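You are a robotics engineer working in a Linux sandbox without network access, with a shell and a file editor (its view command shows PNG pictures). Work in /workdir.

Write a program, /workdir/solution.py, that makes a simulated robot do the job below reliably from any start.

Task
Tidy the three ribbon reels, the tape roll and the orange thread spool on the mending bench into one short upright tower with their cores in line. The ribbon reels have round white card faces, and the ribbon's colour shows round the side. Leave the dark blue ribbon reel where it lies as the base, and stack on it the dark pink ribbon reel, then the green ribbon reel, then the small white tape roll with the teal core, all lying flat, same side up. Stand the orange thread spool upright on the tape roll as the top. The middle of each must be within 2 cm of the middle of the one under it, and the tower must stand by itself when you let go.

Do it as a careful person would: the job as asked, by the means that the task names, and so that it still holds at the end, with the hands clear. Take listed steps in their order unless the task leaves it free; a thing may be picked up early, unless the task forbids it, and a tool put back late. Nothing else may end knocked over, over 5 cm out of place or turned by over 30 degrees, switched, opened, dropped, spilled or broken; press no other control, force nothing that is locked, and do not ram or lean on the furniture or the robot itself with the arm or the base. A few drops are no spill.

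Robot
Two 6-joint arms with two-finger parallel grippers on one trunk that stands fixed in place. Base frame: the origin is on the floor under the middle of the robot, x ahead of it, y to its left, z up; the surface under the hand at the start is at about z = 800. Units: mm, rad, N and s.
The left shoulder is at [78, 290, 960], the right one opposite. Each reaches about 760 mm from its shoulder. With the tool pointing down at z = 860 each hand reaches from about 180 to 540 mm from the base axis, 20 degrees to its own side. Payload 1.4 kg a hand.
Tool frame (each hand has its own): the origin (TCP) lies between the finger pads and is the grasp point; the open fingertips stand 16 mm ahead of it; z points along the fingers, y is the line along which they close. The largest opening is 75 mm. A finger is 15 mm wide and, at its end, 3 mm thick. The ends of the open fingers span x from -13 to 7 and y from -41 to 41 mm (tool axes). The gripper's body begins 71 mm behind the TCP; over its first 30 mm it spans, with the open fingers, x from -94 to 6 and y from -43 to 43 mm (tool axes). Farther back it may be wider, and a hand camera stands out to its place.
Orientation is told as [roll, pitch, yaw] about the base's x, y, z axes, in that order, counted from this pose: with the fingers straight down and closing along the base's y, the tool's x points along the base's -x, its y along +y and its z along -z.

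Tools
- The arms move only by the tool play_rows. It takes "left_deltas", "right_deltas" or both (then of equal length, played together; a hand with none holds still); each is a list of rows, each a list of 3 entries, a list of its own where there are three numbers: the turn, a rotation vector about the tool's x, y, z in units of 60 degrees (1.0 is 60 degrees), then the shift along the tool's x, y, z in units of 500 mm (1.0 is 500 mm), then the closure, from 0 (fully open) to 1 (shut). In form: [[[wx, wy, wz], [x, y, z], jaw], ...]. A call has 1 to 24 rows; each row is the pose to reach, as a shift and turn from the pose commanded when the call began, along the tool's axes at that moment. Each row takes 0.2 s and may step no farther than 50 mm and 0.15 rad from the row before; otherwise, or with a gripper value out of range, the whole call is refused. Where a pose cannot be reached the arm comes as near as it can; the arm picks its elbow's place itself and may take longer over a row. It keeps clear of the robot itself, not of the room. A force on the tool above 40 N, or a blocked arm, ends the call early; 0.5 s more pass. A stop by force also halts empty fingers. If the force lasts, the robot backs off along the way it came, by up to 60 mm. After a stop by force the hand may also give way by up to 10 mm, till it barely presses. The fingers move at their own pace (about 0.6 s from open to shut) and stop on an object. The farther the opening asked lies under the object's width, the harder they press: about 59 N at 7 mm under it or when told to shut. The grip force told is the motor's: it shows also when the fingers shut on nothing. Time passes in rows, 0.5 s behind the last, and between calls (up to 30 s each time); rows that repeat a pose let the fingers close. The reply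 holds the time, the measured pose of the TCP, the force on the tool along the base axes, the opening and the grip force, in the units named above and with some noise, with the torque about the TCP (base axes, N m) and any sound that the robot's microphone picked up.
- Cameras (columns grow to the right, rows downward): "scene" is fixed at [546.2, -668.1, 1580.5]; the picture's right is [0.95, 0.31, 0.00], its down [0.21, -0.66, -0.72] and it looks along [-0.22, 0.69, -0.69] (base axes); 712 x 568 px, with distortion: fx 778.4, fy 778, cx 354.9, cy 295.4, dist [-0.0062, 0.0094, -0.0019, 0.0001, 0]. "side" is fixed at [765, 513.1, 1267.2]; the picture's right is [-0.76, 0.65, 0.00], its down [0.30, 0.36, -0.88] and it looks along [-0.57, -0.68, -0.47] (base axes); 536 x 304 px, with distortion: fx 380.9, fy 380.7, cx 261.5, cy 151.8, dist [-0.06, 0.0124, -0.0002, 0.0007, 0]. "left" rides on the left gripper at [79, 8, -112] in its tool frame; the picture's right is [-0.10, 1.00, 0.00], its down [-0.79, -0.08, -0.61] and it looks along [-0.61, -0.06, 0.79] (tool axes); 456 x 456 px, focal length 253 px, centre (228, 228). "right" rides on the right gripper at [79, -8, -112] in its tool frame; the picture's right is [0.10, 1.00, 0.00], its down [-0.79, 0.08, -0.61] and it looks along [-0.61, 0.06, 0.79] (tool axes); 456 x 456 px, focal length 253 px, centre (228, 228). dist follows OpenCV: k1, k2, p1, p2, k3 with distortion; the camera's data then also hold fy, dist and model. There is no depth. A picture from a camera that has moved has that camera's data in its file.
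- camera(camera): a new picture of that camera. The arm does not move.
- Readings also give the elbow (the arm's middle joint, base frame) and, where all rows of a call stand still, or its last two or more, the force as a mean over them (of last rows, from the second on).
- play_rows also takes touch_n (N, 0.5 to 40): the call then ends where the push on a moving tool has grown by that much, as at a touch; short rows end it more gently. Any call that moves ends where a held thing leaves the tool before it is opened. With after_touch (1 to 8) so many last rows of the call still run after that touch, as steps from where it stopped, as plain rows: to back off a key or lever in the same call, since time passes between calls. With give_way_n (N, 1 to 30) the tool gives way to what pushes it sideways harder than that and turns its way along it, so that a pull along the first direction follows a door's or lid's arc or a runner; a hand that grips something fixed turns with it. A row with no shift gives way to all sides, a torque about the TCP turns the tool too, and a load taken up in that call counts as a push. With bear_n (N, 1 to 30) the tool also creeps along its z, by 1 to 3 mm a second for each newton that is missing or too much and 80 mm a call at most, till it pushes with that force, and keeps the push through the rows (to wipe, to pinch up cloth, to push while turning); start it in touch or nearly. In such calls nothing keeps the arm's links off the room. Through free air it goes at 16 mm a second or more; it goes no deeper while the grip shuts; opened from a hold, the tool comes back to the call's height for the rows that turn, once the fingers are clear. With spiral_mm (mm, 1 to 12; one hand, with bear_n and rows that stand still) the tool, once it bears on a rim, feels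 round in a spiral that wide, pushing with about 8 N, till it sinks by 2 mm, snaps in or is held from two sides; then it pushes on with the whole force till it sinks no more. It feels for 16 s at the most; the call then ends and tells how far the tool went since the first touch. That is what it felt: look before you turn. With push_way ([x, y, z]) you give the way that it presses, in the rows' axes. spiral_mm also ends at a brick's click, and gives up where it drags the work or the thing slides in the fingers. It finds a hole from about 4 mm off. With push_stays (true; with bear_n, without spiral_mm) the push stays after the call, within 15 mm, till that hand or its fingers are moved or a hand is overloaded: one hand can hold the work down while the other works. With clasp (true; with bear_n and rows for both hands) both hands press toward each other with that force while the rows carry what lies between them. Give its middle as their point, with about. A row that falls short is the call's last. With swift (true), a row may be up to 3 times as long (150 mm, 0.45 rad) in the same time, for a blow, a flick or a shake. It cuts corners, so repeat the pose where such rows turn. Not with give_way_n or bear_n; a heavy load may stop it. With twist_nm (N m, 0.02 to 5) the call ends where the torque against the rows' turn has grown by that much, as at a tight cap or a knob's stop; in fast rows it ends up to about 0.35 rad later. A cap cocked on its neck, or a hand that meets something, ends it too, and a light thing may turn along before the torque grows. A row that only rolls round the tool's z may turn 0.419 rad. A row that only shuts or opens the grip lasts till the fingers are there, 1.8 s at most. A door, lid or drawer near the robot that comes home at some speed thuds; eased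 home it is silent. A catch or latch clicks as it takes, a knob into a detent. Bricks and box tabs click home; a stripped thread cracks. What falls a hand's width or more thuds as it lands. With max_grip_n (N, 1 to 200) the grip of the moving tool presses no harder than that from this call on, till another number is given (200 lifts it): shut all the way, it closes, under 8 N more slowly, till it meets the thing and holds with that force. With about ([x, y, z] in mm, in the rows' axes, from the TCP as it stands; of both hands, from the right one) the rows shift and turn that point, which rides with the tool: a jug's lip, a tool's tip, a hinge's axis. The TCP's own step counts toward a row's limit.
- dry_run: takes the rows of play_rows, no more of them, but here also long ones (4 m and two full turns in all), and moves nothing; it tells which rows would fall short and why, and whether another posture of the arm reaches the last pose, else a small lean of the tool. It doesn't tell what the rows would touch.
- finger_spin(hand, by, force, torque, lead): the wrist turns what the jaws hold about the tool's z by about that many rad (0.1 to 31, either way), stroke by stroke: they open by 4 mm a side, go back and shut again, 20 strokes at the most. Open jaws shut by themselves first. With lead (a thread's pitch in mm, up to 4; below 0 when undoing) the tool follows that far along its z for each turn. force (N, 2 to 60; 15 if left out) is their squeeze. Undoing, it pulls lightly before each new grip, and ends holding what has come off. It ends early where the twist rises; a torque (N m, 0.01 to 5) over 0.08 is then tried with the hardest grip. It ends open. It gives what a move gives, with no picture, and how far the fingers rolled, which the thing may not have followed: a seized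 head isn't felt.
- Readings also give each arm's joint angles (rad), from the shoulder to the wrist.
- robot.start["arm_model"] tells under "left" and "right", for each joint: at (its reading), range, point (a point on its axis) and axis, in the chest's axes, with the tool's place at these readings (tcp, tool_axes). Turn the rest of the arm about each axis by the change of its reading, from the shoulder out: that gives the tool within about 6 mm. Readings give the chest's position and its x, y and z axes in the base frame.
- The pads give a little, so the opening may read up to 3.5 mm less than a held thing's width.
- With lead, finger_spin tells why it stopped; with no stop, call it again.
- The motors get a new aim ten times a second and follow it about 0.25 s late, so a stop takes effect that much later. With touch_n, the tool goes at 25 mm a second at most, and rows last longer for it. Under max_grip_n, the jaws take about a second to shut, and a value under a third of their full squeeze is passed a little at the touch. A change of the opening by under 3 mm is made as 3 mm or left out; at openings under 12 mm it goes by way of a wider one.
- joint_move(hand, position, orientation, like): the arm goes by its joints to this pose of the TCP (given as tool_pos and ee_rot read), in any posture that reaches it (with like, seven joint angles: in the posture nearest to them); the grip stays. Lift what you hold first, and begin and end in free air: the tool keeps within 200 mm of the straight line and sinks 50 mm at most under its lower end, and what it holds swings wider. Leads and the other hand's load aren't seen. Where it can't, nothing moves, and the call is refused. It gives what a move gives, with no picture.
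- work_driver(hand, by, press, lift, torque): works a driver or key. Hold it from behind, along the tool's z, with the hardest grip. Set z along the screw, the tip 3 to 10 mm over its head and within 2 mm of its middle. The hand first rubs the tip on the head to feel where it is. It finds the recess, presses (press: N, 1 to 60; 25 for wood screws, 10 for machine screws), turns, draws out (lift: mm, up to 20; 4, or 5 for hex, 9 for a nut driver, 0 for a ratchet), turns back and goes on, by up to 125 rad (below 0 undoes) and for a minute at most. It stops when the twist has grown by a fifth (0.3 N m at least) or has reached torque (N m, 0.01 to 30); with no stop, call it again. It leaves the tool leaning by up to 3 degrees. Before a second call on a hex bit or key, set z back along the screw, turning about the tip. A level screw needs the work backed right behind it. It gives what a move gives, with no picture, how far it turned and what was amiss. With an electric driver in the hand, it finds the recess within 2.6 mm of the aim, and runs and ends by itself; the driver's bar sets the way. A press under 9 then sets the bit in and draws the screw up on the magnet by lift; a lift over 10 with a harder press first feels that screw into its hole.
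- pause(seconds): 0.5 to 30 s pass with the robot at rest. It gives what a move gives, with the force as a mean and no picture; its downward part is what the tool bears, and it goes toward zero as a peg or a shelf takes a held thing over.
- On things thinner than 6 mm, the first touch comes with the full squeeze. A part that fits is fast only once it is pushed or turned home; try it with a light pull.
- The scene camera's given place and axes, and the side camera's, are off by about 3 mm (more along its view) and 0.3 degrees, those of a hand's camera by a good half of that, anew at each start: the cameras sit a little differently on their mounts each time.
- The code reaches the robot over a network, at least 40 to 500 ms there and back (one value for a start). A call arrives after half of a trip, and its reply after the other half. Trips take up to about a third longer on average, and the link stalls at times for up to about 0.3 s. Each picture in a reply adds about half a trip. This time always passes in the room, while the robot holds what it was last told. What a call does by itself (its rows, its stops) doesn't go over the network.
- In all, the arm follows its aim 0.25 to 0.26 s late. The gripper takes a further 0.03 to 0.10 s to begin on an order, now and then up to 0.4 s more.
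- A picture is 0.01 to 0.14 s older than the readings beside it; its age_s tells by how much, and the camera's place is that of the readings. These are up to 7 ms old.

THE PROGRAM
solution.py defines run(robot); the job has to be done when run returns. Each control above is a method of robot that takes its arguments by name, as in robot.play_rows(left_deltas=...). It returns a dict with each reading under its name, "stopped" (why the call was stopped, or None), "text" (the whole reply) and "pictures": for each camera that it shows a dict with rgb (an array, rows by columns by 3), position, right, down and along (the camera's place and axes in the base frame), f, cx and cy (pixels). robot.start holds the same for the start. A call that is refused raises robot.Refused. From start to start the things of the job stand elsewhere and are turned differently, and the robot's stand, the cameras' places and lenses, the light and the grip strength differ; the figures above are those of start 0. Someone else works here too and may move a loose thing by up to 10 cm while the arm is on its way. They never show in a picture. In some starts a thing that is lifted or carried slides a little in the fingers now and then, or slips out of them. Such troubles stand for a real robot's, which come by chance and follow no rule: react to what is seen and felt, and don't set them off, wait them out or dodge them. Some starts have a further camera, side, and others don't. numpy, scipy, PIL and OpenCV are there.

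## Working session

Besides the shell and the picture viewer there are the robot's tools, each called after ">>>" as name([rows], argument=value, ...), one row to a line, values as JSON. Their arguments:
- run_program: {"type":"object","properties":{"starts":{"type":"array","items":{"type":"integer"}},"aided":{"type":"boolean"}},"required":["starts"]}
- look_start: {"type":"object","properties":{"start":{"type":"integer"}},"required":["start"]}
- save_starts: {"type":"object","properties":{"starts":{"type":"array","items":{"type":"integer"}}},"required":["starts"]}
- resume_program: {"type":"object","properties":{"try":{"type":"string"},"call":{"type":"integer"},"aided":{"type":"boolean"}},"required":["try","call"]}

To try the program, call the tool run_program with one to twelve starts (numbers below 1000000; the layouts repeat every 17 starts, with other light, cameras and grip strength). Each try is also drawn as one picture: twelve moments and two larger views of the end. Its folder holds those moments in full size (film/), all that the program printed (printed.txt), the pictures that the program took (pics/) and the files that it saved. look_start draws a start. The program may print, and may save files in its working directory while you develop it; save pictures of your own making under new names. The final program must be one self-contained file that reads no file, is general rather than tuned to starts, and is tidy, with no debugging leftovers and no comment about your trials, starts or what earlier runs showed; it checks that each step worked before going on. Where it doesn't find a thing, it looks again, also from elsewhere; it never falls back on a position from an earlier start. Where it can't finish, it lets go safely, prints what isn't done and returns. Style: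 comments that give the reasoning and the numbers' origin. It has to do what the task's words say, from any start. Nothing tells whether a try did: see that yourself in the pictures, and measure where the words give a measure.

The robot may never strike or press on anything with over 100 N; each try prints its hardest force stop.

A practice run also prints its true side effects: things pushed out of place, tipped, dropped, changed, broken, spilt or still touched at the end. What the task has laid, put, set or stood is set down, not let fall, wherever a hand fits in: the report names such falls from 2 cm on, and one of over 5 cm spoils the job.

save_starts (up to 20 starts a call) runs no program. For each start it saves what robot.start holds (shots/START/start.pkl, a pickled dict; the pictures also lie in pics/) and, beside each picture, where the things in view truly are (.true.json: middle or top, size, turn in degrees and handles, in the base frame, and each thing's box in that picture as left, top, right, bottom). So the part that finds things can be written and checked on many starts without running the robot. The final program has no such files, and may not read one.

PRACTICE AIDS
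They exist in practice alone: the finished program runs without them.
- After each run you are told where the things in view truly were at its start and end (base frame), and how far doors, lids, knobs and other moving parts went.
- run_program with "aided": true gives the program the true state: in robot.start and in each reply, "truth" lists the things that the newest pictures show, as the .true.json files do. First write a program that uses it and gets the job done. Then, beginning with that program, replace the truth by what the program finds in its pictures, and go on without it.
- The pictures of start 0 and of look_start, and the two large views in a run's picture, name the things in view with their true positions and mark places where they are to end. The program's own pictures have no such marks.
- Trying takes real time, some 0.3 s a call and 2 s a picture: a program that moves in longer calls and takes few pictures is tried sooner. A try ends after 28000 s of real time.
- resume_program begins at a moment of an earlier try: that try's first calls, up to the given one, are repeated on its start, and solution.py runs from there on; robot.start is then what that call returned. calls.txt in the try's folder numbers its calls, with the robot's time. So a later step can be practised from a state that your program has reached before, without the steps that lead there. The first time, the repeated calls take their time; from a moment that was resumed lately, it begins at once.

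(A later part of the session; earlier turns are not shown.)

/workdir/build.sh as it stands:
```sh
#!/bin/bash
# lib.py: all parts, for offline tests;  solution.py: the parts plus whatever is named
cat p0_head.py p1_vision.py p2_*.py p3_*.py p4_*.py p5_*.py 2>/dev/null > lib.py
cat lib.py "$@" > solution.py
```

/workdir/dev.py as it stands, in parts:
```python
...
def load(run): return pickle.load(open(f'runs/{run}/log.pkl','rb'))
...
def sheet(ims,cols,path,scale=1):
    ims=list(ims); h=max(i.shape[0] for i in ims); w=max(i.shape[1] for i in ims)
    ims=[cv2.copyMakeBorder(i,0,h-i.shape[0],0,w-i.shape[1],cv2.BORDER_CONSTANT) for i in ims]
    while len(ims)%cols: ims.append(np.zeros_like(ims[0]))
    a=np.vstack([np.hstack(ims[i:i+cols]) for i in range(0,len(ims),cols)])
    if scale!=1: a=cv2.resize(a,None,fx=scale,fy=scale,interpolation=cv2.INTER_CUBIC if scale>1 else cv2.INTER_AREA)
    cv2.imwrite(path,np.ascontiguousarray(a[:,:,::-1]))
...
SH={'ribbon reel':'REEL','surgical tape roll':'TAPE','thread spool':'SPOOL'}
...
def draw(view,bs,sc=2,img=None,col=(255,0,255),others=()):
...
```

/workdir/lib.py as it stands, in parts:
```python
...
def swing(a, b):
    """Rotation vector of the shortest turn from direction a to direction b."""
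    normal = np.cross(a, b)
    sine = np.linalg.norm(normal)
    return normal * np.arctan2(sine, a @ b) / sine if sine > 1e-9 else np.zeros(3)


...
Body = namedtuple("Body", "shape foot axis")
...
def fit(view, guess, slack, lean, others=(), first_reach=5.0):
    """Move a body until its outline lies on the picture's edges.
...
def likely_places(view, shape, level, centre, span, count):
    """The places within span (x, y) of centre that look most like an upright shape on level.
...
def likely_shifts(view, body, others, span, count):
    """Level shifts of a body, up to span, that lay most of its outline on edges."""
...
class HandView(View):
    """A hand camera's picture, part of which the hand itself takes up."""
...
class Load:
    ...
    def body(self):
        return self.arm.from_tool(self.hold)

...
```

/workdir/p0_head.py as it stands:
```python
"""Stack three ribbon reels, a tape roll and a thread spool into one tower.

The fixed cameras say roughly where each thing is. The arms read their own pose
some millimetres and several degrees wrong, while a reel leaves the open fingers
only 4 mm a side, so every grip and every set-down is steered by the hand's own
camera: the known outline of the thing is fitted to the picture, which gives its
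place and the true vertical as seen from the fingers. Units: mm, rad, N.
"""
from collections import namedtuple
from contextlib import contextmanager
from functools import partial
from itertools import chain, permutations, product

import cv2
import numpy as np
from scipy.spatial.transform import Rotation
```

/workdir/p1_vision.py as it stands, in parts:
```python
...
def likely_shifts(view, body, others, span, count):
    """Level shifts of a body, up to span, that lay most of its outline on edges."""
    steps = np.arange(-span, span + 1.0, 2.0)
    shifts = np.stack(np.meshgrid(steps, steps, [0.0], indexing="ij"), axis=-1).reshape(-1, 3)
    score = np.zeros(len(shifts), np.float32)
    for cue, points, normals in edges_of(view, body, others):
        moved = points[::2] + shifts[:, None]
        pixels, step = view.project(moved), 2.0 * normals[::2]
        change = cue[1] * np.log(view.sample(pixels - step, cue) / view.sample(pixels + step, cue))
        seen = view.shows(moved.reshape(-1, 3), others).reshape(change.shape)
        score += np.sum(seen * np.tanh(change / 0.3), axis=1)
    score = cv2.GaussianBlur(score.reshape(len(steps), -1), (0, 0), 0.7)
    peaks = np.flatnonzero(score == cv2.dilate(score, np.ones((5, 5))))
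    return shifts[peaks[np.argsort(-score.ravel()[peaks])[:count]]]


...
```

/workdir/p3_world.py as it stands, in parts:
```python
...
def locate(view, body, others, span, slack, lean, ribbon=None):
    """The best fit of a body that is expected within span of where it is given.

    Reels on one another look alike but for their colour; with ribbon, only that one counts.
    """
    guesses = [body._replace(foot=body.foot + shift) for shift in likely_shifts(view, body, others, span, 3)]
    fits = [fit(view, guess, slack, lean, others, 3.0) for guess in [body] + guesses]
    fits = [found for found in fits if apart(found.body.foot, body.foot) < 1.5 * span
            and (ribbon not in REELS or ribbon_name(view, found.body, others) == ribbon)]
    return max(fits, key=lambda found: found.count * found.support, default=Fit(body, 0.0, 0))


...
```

```bash
cd /workdir && ls runs && cat runs/007_start1/out.txt | head -140
```

```text
002_start0
003_start14
003_start5
003_start9
004_start0
004_start5
005_start0
005_start2
005_start5
006_start11
006_start13
006_start2
006_start8
006_start9
007_start1
007_start12
007_start13
007_start3
007_start4
007_start9
      #3 scene []
      #4 side []
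survey {'spool': [689, -108, 800], 'tape ': [546, 160, 800], 'blue ': [523, -3, 800], 'pink ': [414, -56, 800], 'green': [426, 242, 800]} []
PLAN pink reel left cost 0.0 tilt 25.0 grip 2.0 spot None
      #8 left []
  see pink reel off [  2.9 -23.4  -7.7] lean [ 1.2  1.1 -0. ] sup 37 45
Setback: the pink reel is not where it was
      #13 scene []
survey {'spool': [689, -108, 800], 'tape ': [546, 160, 800], 'blue ': [523, -3, 800], 'pink ': [414, -56, 800], 'green': [426, 242, 800]} []
PLAN pink reel right cost 0.0 tilt 25.0 grip 2.0 spot None
      #16 right []
  see pink reel off [-1.2 -1.7 -0.8] lean [-1.6 -2.1  0. ] sup 84 102
      #17 scene []
      #19 right []
  see pink reel off [ 0.9 -0.7 -0.3] lean [-0.  0.  0.] sup 82 102
   miss [-1.6  1.9 -1.3]
      #21 right []
  see pink reel off [ 0.2 -0.2  0.1] lean [ 0.  0. -0.] sup 84 105
   miss [-1.5 -0.5 -1.2]
      #23 right []
  see pink reel off [-0.3  1.5 -0.3] lean [-0.  0.  0.] sup 81 104
   miss [-0.2 -2.8  0.3]
      #26 right [([409.0, -68.0, 833.0], 1)]
  held off [-0.8 -0.6 -0.5] lean [ 0.1 -0.5  0. ] sup 72 72 75 w 63.4
      #27 scene []
      #29 right [([514.0, -8.0, 871.0], 0)]
  held off [-0. -0. -0.] lean [-0.2 -0.2  0. ] sup 74 74 73 w 63.4
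  see blue reel off [ 1.  -5.2  3.2] lean [-0.4  0.8  0. ] sup 98 83
      #31 right [([521.0, -14.0, 849.0], 0)]
  held off [-0. -0. -0.] lean [ 0.2 -0.4  0. ] sup 71 71 66 w 63.4
  see blue reel off [ 0.7  1.  -0.9] lean [-0.   0.1  0. ] sup 97 74
   miss [-2.  -2.8 -0.6]
      #33 right [([522.0, -13.0, 850.0], 0)]
  held off [-0. -0.  0.] lean [ 0.4 -0.7  0. ] sup 78 78 73 w 63.4
  see blue reel off [-1.7  2.4  0.2] lean [-0.  0.  0.] sup 99 77
   miss [-0.9 -3.1  0.1]
      #35 right [([522.0, -11.0, 850.0], 0)]
  held off [-0. -0. -0.] lean [ 0.3 -0.5  0. ] sup 75 75 70 w 63.4
  see blue reel off [ 0. -0.  0.] lean [-0.  0.  0.] sup 98 79
   miss [ 0.6 -0.9  0. ]
      #37 right [([525.0, -8.0, 836.0], 0)]
  held off [ 1.2  1.2 -0.7] lean [-0.  -0.1  0. ] sup 70 91 51 w 63.4
   down [ 1.9  1.  -2.4]
   down [ 1.9  1.  -2.4]
      #40 right []
  measure pink reel [-1.4 -3.5 -0.9] sup 74 64
      #41 scene []
      #42 side []
survey {'spool': [689, -108, 800], 'tape ': [546, 160, 800], 'blue ': [523, -3, 800], 'green': [426, 242, 800], 'pink ': [522, -5, 824]} []
PLAN green reel left cost 0.1 tilt 30.0 grip 2.0 spot None
      #47 left []
  see green reel off [10.3 -9.8  9.6] lean [ 0.4  3.7 -0. ] sup 98 121
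      #48 scene []
      #50 left []
  see green reel off [-0.5 -0.9  0.8] lean [ 0.1  0.  -0. ] sup 99 127
   miss [-2.2 -0.7 -3.6]
      #52 left []
  see green reel off [ 0.2  1.1 -0.3] lean [ 0.1  0.1 -0. ] sup 98 129
   miss [-3.6 -1.1 -2.5]
      #54 left []
  see green reel off [ 0.6  0.5 -0.1] lean [ 0.1  0.1 -0. ] sup 98 128
   miss [-1.1 -1.  -1.4]
      #57 left [([421.0, 238.0, 835.0], 0)]
  held off [ 0.  -0.1 -0.4] lean [ 0.1 -0.2  0. ] sup 97 97 120 w 66.3
      #58 scene []
      #61 left [([517.0, 12.0, 893.0], 1)]
  held off [ 0. -0.  0.] lean [-0.1  0.   0. ] sup 96 96 108 w 66.3
  see pink reel off [ -2.5 -11.8   4.6] lean [ 0.7 -0.5  0. ] sup 90 57
      #63 left [([519.0, -3.0, 872.0], 1)]
  held off [ 0. -0.  0.] lean [-0.1 -0.1  0. ] sup 97 97 101 w 66.3
  see pink reel off [-0.8 -0.3  0.4] lean [-0.  0.  0.] sup 81 43
   miss [-1.5  0.2 -1.1]
      #65 left [([524.0, -8.0, 860.0], 1)]
  held off [ 0. -0.  0.] lean [ 0.1  0.1 -0. ] sup 97 97 90 w 66.3
   down [ 0.7 -1.2 -0.8]
   down [ 0.7 -1.2 -0.8]
      #68 left [([524.0, -8.0, 860.0], 0)]
  measure green reel [0.6 0.5 0.8] sup 98 87
      #69 scene []
survey {'spool': [689, -108, 800], 'tape ': [546, 160, 800], 'blue ': [523, -3, 800], 'pink ': [522, -5, 824], 'green': [523, -6, 848]} []
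PLAN tape roll left cost 0.1 tilt 30.0 grip 11.0 spot None
      #71 left []
  see tape roll off [ 5.7 -1.3 -1.9] lean [-0.6  0.1  0. ] sup 100 75
      #73 left []
  see tape roll off [-1.3 -2.7 -0.6] lean [ 0.  0. -0.] sup 100 75
   miss [1.3 1.5 0.9]
      #75 left []
  see tape roll off [ 0.1 -0.5  0.1] lean [ 0.  0. -0.] sup 100 75
   miss [ 1.4 -0.7  1.2]
      #77 left []
  see tape roll off [ 0.2  1.7 -0. ] lean [ 0.  0. -0.] sup 97 73
   miss [ 2.  -0.6  2.8]
      #79 left []
  see tape roll off [-0.2 -0.8  0.3] lean [ 0.  0. -0.] sup 96 72
   miss [-0.5 -0.6 -1.6]
      #82 left [([540.0, 157.0, 827.0], 1)]
  held off [-0.5  0.2  1. ] lean [-0.3 -0.4  0. ] sup 92 92 69 w 40.9
      #84 left [([517.0, 6.0, 912.0], 1)]
  held off [-0. -0. -0.] lean [-0.   0.1  0. ] sup 85 85 52 w 40.9
  see green reel off [-3.  -8.7  1.4] lean [ 0.4 -0.1  0. ] sup 95 78
      #86 left [([522.0, -7.0, 892.0], 0)]
  held off [-0. -0. -0.] lean [ 0.3  0.5 -0. ] sup 88 88 46 w 40.9
  see green reel off [-0.4 -0.8  0.8] lean [ 0.1  0.1 -0. ] sup 99 69
   miss [1.8 0.3 2.5]
      #88 left [([523.0, -8.0, 878.0], 0)]
  held off [ 0.  0. -0.] lean [ 0.1  0.  -0. ] sup 95 95 41 w 40.9
   down [-1.3 -0.1  0.1]
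   down [-1.3 -0.1  0.1]
      #91 left []
  measure tape roll [ 0.8 -0.   1.4] sup 100 45
      #92 scene []
survey {'spool': [689, -108, 800], 'blue ': [523, -3, 800], 'pink ': [522, -5, 824], 'green': [523, -6, 848], 'tape ': [523, -5, 872]} []
PLAN spool right cost 2.3 tilt 50.0 grip 0.0 spot None
      #98 right []
  see spool off [-5.2  0.8 -0.4] lean [-1.1 -0.2  0. ] sup 14 12
Setback: the spool is not where it was
      #103 scene []
      #104 side []
survey {'spool': [671, -61, 800], 'blue ': [523, -3, 800], 'pink ': [522, -5, 824], 'green': [523, -6, 848], 'tape ': [523, -5, 872]} []
PLAN spool right cost 2.3 tilt 50.0 grip 0.0 spot None
      #107 right []
  see spool off [ 1.8 -1.  -2.4] lean [-1.1  0.2  0. ] sup 93 77
      #109 right []
  see spool off [ 1.6 -3.  -0.2] lean [-0. -0.  0.] sup 92 77
   miss [-1.3  4.4 -1.1]
      #111 right []
  see spool off [ 0.4  0.1 -0. ] lean [-0. -0.  0.] sup 93 79
   miss [-2.4  0.1 -4.2]
      #113 right []
  see spool off [1.5 2.2 0.4] lean [ 0.  0. -0.] sup 73 61
   miss [ 0.2 -3.7  2.1]
      #115 right []
  see spool off [-0.1  3.7 -0.7] lean [ 0.  0. -0.] sup 74 62
   miss [-0.8 -3.5  2.2]
      #117 right []
  see spool off [ 1.2  0.3 -0.1] lean [ 0.  0. -0.] sup 76 65
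   miss [-2.4  0.2  2. ]
      #120 right [([664.0, -66.0, 843.0], 1)]
  held off [-1.7 -1.   3.1] lean [ 0.3 -0.7  0. ] sup 67 67 57 w 29.0
      #122 right [([512.0, -14.0, 938.0], 1)]
```

```bash
cd /workdir && ls runs/007_start1 && cat runs/007_start1/printed.txt | head -30; cat st.py v2.py dev.py; ls shots
```

```text
calls.txt
film
film.png
log.pkl
out.txt
pics
printed.txt
recs.pkl
solution.py
pink ': [522, -5, 824], 'green': [523, -6, 848], 'tape ': [521, -6, 872], 'spool': [520, -9, 885]} []
The tower stands.

import sys,re,glob,numpy as np
for f in sorted(sum([glob.glob(f'runs/{a}*/out.txt') for a in sys.argv[1:]],[])):
    T=open(f).read().split('\n'); num=lambda s:[float(x) for x in re.findall(r'-?\d+\.?\d*',s)]
    see=[num(l.split('sup')[1]) for l in T if l.startswith('  see')]
    me=[num(l.split('sup')[1]) for l in T if l.startswith('  measure')]
    he=[num(l.split('sup')[1]) for l in T if l.startswith('  held')]
    dn=np.array([num(l)[2] for l in T if l.startswith('   down')] or [0])
    print(f.split('/')[1],'see',len(see),'minsup',min([s[0] for s in see] or [0]),'mincount',min([s[1] for s in see] or [0]),'| meas',min([s[0] for s in me] or [0]),min([s[1] for s in me] or [0]),'| held',min([h[1] for h in he] or [0]),'| down',dn.min(),dn.max(),'|',T[-2][:40])
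    for i,l in enumerate(T):
        if any(k in l for k in('Setback','STOP','SOUND','CRASH','lookout','hidden')) or (l.startswith('  held') and num(l.split('sup')[1])[0]!=num(l.split('sup')[1])[1]): print('     ',i,l[:150])
from dev import *
import sys
ims=[]
for a in sys.argv[1:]:
    run,i=a.split(':'); log=load(run); i=int(i)
    p=list(log[i][2]['pictures'].values())[0]; im=p['rgb'][20:300,88:368].copy() if p['rgb'].shape[0]==456 else cv2.resize(p['rgb'],(280,280)); im=cv2.resize(im,None,fx=1.5,fy=1.5,interpolation=cv2.INTER_CUBIC); cv2.putText(im,a[4:],(5,20),0,.6,(255,0,0),2); ims.append(im)
sheet(ims,min(4,len(ims)),'viz/a.png')
import pickle,numpy as np,cv2
np.set_printoptions(precision=2,suppress=True,linewidth=200)
def load(run): return pickle.load(open(f'runs/{run}/log.pkl','rb'))
def pics(log,names=('left','right')):
    last=log[0][2]
    for n,k,r in log:
        if 'time_s' in r: last=r
        for c,p in r.get('pictures',{}).items():
            if c in names: yield c,p,last,r.get('truth')
def sheet(ims,cols,path,scale=1):
    ims=list(ims); h=max(i.shape[0] for i in ims); w=max(i.shape[1] for i in ims)
    ims=[cv2.copyMakeBorder(i,0,h-i.shape[0],0,w-i.shape[1],cv2.BORDER_CONSTANT) for i in ims]
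    while len(ims)%cols: ims.append(np.zeros_like(ims[0]))
    a=np.vstack([np.hstack(ims[i:i+cols]) for i in range(0,len(ims),cols)])
    if scale!=1: a=cv2.resize(a,None,fx=scale,fy=scale,interpolation=cv2.INTER_CUBIC if scale>1 else cv2.INTER_AREA)
    cv2.imwrite(path,np.ascontiguousarray(a[:,:,::-1]))
import json,lib as L
SH={'ribbon reel':'REEL','surgical tape roll':'TAPE','thread spool':'SPOOL'}
def bodies(truth):
    out=[]
    for t in truth:
        if t['name'] in SH:
            s=getattr(L,SH[t['name']]); out.append((L.Body(s,np.array([*t['centre'][:2],t['foot_top_z'][0]],float),L.UP),t))
    return out
def draw(view,bs,sc=2,img=None,col=(255,0,255),others=()):
    im=cv2.resize(np.clip(view.rgb,0,255).astype(np.uint8),None,fx=sc,fy=sc,interpolation=cv2.INTER_CUBIC) if img is None else img
    for b in bs:
        e=L.match_edges(view,b,others,2.)
        if e is None: continue
        for p,o,c in zip(view.project(e[0]),e[2],e[3]):
            cv2.circle(im,tuple(np.round((p+.5)*sc-.5).astype(int).tolist()),1,col if abs(o)<1 and c>.06 else (255,0,0),-1)
    return im
0
1
10
11
12
13
14
15
16
2
3
4
5
6
7
8
9
```

```bash
cd /workdir && python3 v2.py 007_start1:8 007_start1:16 007_start1:98 007_start1:107 && python3 -c "
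from dev import *
log=load('007_start1')
for i in (0,8,13,16,92,98,103):
    print(i,[ (t['centre']) for t in log[i][2].get('truth',[]) if t['name'] in SH])
print(log[0][2]['truth'])
"
```

```text
0 [[417.0, -60.0, 812.0], [526.0, -7.0, 812.0], [430.0, 237.0, 812.0], [550.0, 154.0, 806.0], [692.0, -112.0, 825.0]]
8 [[417.0, -60.0, 812.0], [526.0, -7.0, 812.0], [430.0, 237.0, 812.0], [550.0, 154.0, 806.0], [692.0, -112.0, 825.0]]
13 [[417.0, -60.0, 812.0], [526.0, -7.0, 812.0], [430.0, 237.0, 812.0], [550.0, 154.0, 806.0], [692.0, -112.0, 825.0]]
16 [[417.0, -60.0, 812.0], [526.0, -7.0, 812.0], [430.0, 237.0, 812.0], [550.0, 154.0, 806.0], [692.0, -112.0, 825.0]]
92 [[525.0, -8.0, 836.0], [526.0, -7.0, 812.0], [524.0, -8.0, 860.0], [523.0, -8.0, 878.0], [692.0, -112.0, 825.0]]
98 [[525.0, -8.0, 836.0], [526.0, -7.0, 812.0], [524.0, -8.0, 860.0], [523.0, -8.0, 878.0], [674.0, -64.0, 825.0]]
103 [[525.0, -8.0, 836.0], [526.0, -7.0, 812.0], [524.0, -8.0, 860.0], [523.0, -8.0, 878.0], [674.0, -64.0, 825.0]]
[{'name': 'ribbon reel', 'centre': [417.0, -60.0, 812.0], 'size': [68.0, 65.0, 24.0], 'yaw': -178.0, 'tilt': 0, 'foot_top_z': [800.0, 824.0]}, {'name': 'ribbon reel', 'centre': [526.0, -7.0, 812.0], 'size': [68.0, 65.0, 24.0], 'yaw': -34.0, 'tilt': 0, 'foot_top_z': [800.0, 824.0]}, {'name': 'ribbon reel', 'centre': [430.0, 237.0, 812.0], 'size': [68.0, 65.0, 24.0], 'yaw': 155.0, 'tilt': 0, 'foot_top_z': [800.0, 824.0]}, {'name': 'surgical tape roll', 'centre': [550.0, 154.0, 806.0], 'size': [42.0, 42.0, 13.0], 'yaw': -13.0, 'tilt': 0, 'foot_top_z': [800.0, 813.0]}, {'name': 'thread spool', 'centre': [692.0, -112.0, 825.0], 'size': [30.0, 29.0, 50.0], 'yaw': -136.0, 'tilt': 0, 'foot_top_z': [800.0, 850.0]}]
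```

View /workdir/viz/a.png

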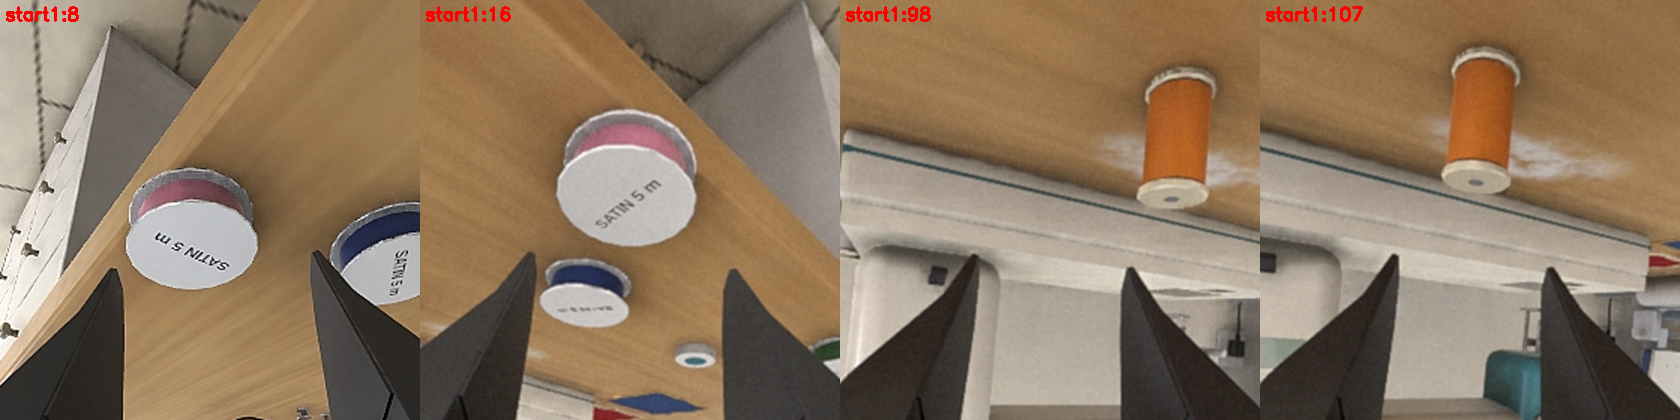

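```bash
cd /workdir && cat > t10.py <<'E'
from dev import *
import sys
run=sys.argv[1]; idx=int(sys.argv[2])
log=load(run); recs=pickle.load(open(f'runs/{run}/recs.pkl','rb'))
B=lambda p:L.Body(getattr(L,p[0]),p[1],p[2])
ims=[]
for (i,a),b,o,args,r,sup,cnt in recs:
    if i!=idx: continue
    pic=list(log[i][2]['pictures'].values())[0]
    v=L.HandView(pic,*a); b=B(b); o=[B(x) for x in o]
    print(args,b.foot,r,sup,cnt, a[0])
    ims.append(draw(v,[b],others=o)); ims.append(draw(v,[B(r)],others=o))
    for s in L.likely_shifts(v,b,o,40,5):
        f=L.fit(v,b._replace(foot=b.foot+s),*args[1:3],o,3.0); print(s,f.body.foot-b.foot,np.degrees(L.swing(f.body.axis,L.UP)),f.support,f.count)
    for f in L.likely_places(v,b.shape,b.foot[2],b.foot,(50,50),4):
        g=L.fit(v,b._replace(foot=f),*args[1:3],o); print('lp',f-b.foot,g.body.foot-b.foot,np.degrees(L.swing(g.body.axis,L.UP)),g.support,g.count)
    break
sheet(ims,2,'viz/a.png',0.8)
E
./build.sh devwrap.py; python3 t10.py 007_start1 8
```

```text
(24, (15, 15, 15), 0.06, None) [413.54 -56.02 800.  ] ('REEL', array([416.4 , -79.38, 792.29]), array([-0.02,  0.02,  1.  ])) 0.36885245901639346 45 [396.5 -41.4 887.4]
[ 10. -32.   0.] [  3.24 -23.85  13.88] [ 3.19  2.26 -0.  ] 0.926829268292683 114
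[ -2. -16.   0.] [  2.87 -23.36  -7.71] [ 1.15  1.07 -0.  ] 0.36885245901639346 45
[ 24. -22.   0.] [ 20.84 -21.74   1.02] [ 0.46  0.54 -0.  ] 0.08870967741935484 11
[20. -2.  0.] [24.03 -7.26 -4.05] [-1.61  1.67  0.  ] 0.11290322580645161 14
[ -6. -38.   0.] [ -5.02 -39.95  -1.7 ] [ 1.3  -0.04  0.  ] 0.12096774193548387 15
lp [ 16. -40.   0.] [  3.24 -23.85  13.87] [ 3.18  2.27 -0.  ] 0.926829268292683 114
```

View /workdir/viz/a.png

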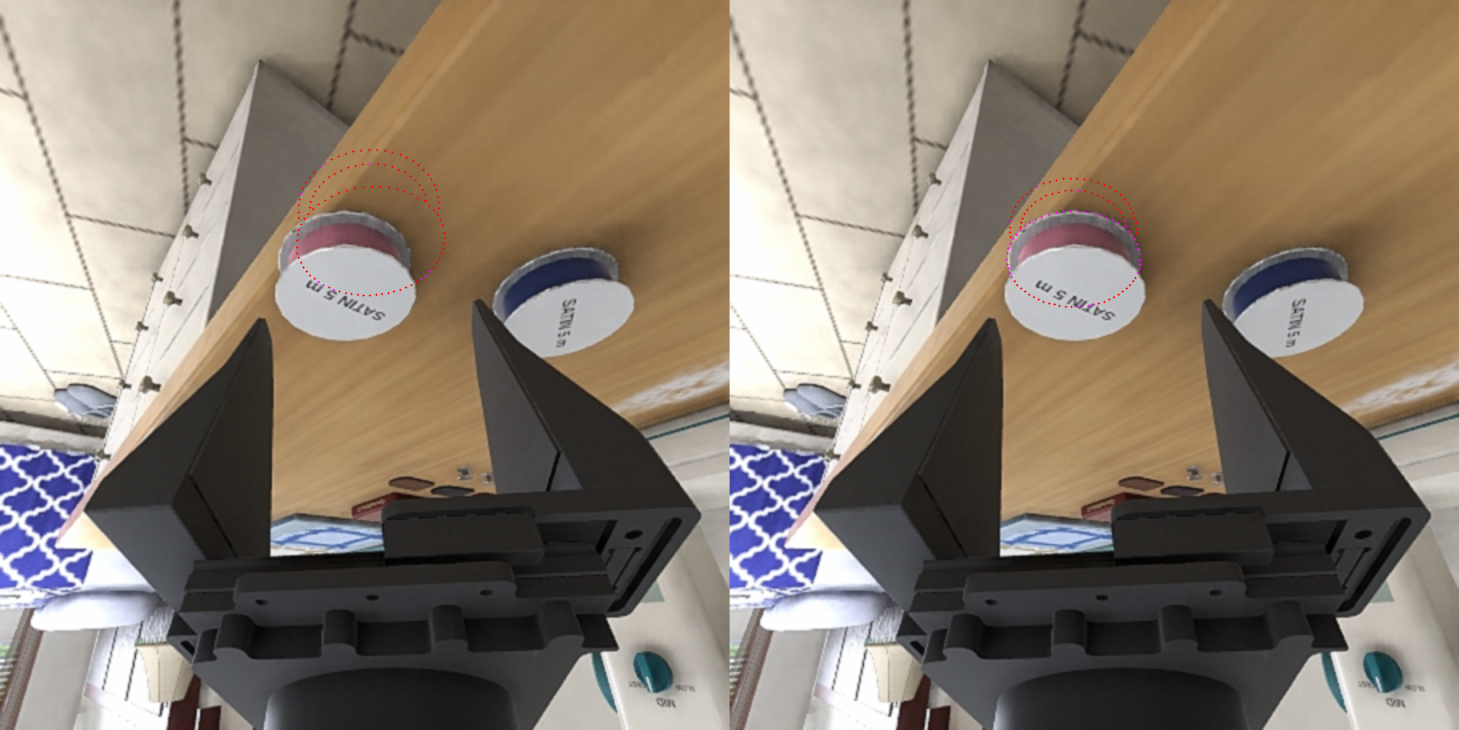

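```bash
cd /workdir && python3 - <<'E'
import re
p=open('p3_world.py').read()
p=p.replace('''    guesses = [body._replace(foot=body.foot + shift) for shift in likely_shifts(view, body, others, span, 3)]
''','''    # A hand camera's errors of height and lean shift the picture as far again.
    shifts = likely_shifts(view, body, others, span * (1.8 if view.by_hand else 1.0), 3)
    guesses = [body._replace(foot=body.foot + shift) for shift in shifts]
''')
open('p3_world.py','w').write(p)
p=open('p1_vision.py').read()
p=p.replace("    steps = np.arange(-span, span + 1.0, 2.0)\n","    steps = 2.0 * np.arange(-(span // 2), span // 2 + 1)\n")
open('p1_vision.py','w').write(p)
E
./build.sh devwrap.py; cat > t11.py <<'E'
# replay every recorded hand locate with the present code
from dev import *
import sys,glob,time
B=lambda p:L.Body(getattr(L,p[0]),p[1],p[2])
n=0;T=0
for d in sorted(sum([glob.glob(f'runs/{a}*') for a in sys.argv[1:]],[])):
    run=d[5:]; log=load(run); recs=pickle.load(open(f'{d}/recs.pkl','rb'))
    for (i,a),b,o,args,r,sup,cnt in recs:
        pic=list(log[i][2]['pictures'].values())[0]
        v=L.HandView(pic,*a); t=time.process_time(); f=L.locate(v,B(b),[B(x) for x in o],*args); T+=time.process_time()-t; n+=1
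        dd=np.linalg.norm(f.body.foot-r[1])
        if (dd>1.5 and max(sup,f.support)>.6) or (sup>=.65)!=(f.support>=.65): print(run,i,b[0],args[0],'old',r[1]-b[1],round(sup,2),cnt,'new',f.body.foot-b[1],round(f.support,2),f.count)
print(n,T/n)
E
python3 t11.py 007
```

```text
007_start1 8 REEL 24 old [  2.87 -23.36  -7.71] 0.37 45 new [  3.24 -23.85  13.88] 0.93 114
007_start1 16 SPOOL 16 old [ -1.13 -12.67  -4.42] 0.34 29 new [ -2.81 -12.4  -12.35] 0.99 85
007_start12 30 SPOOL 16 old [-5.49 13.61 -0.01] 0.81 34 new [-7.47 15.78  0.69] 0.86 36
007_start12 38 TAPE 16 old [15.48 17.24  1.59] 0.45 13 new [0.54 1.83 0.49] 0.73 8
007_start13 9 TAPE 16 old [-12.71 -15.54  -2.92] 0.41 31 new [5.96 6.4  8.08] 0.91 68
007_start3 10 SPOOL 16 old [-16.53   3.45  -9.99] 0.41 35 new [ -9.93   4.51 -16.83] 0.97 75
007_start4 9 SPOOL 16 old [  6.6  -15.44   0.02] 1.0 2 new [0. 0. 0.] 0.0 0
007_start9 54 TAPE 16 old [-5.45 -1.83 -2.52] 1.0 18 new [-7.41  0.7  -1.03] 1.0 17
273 0.11669370953479843
```

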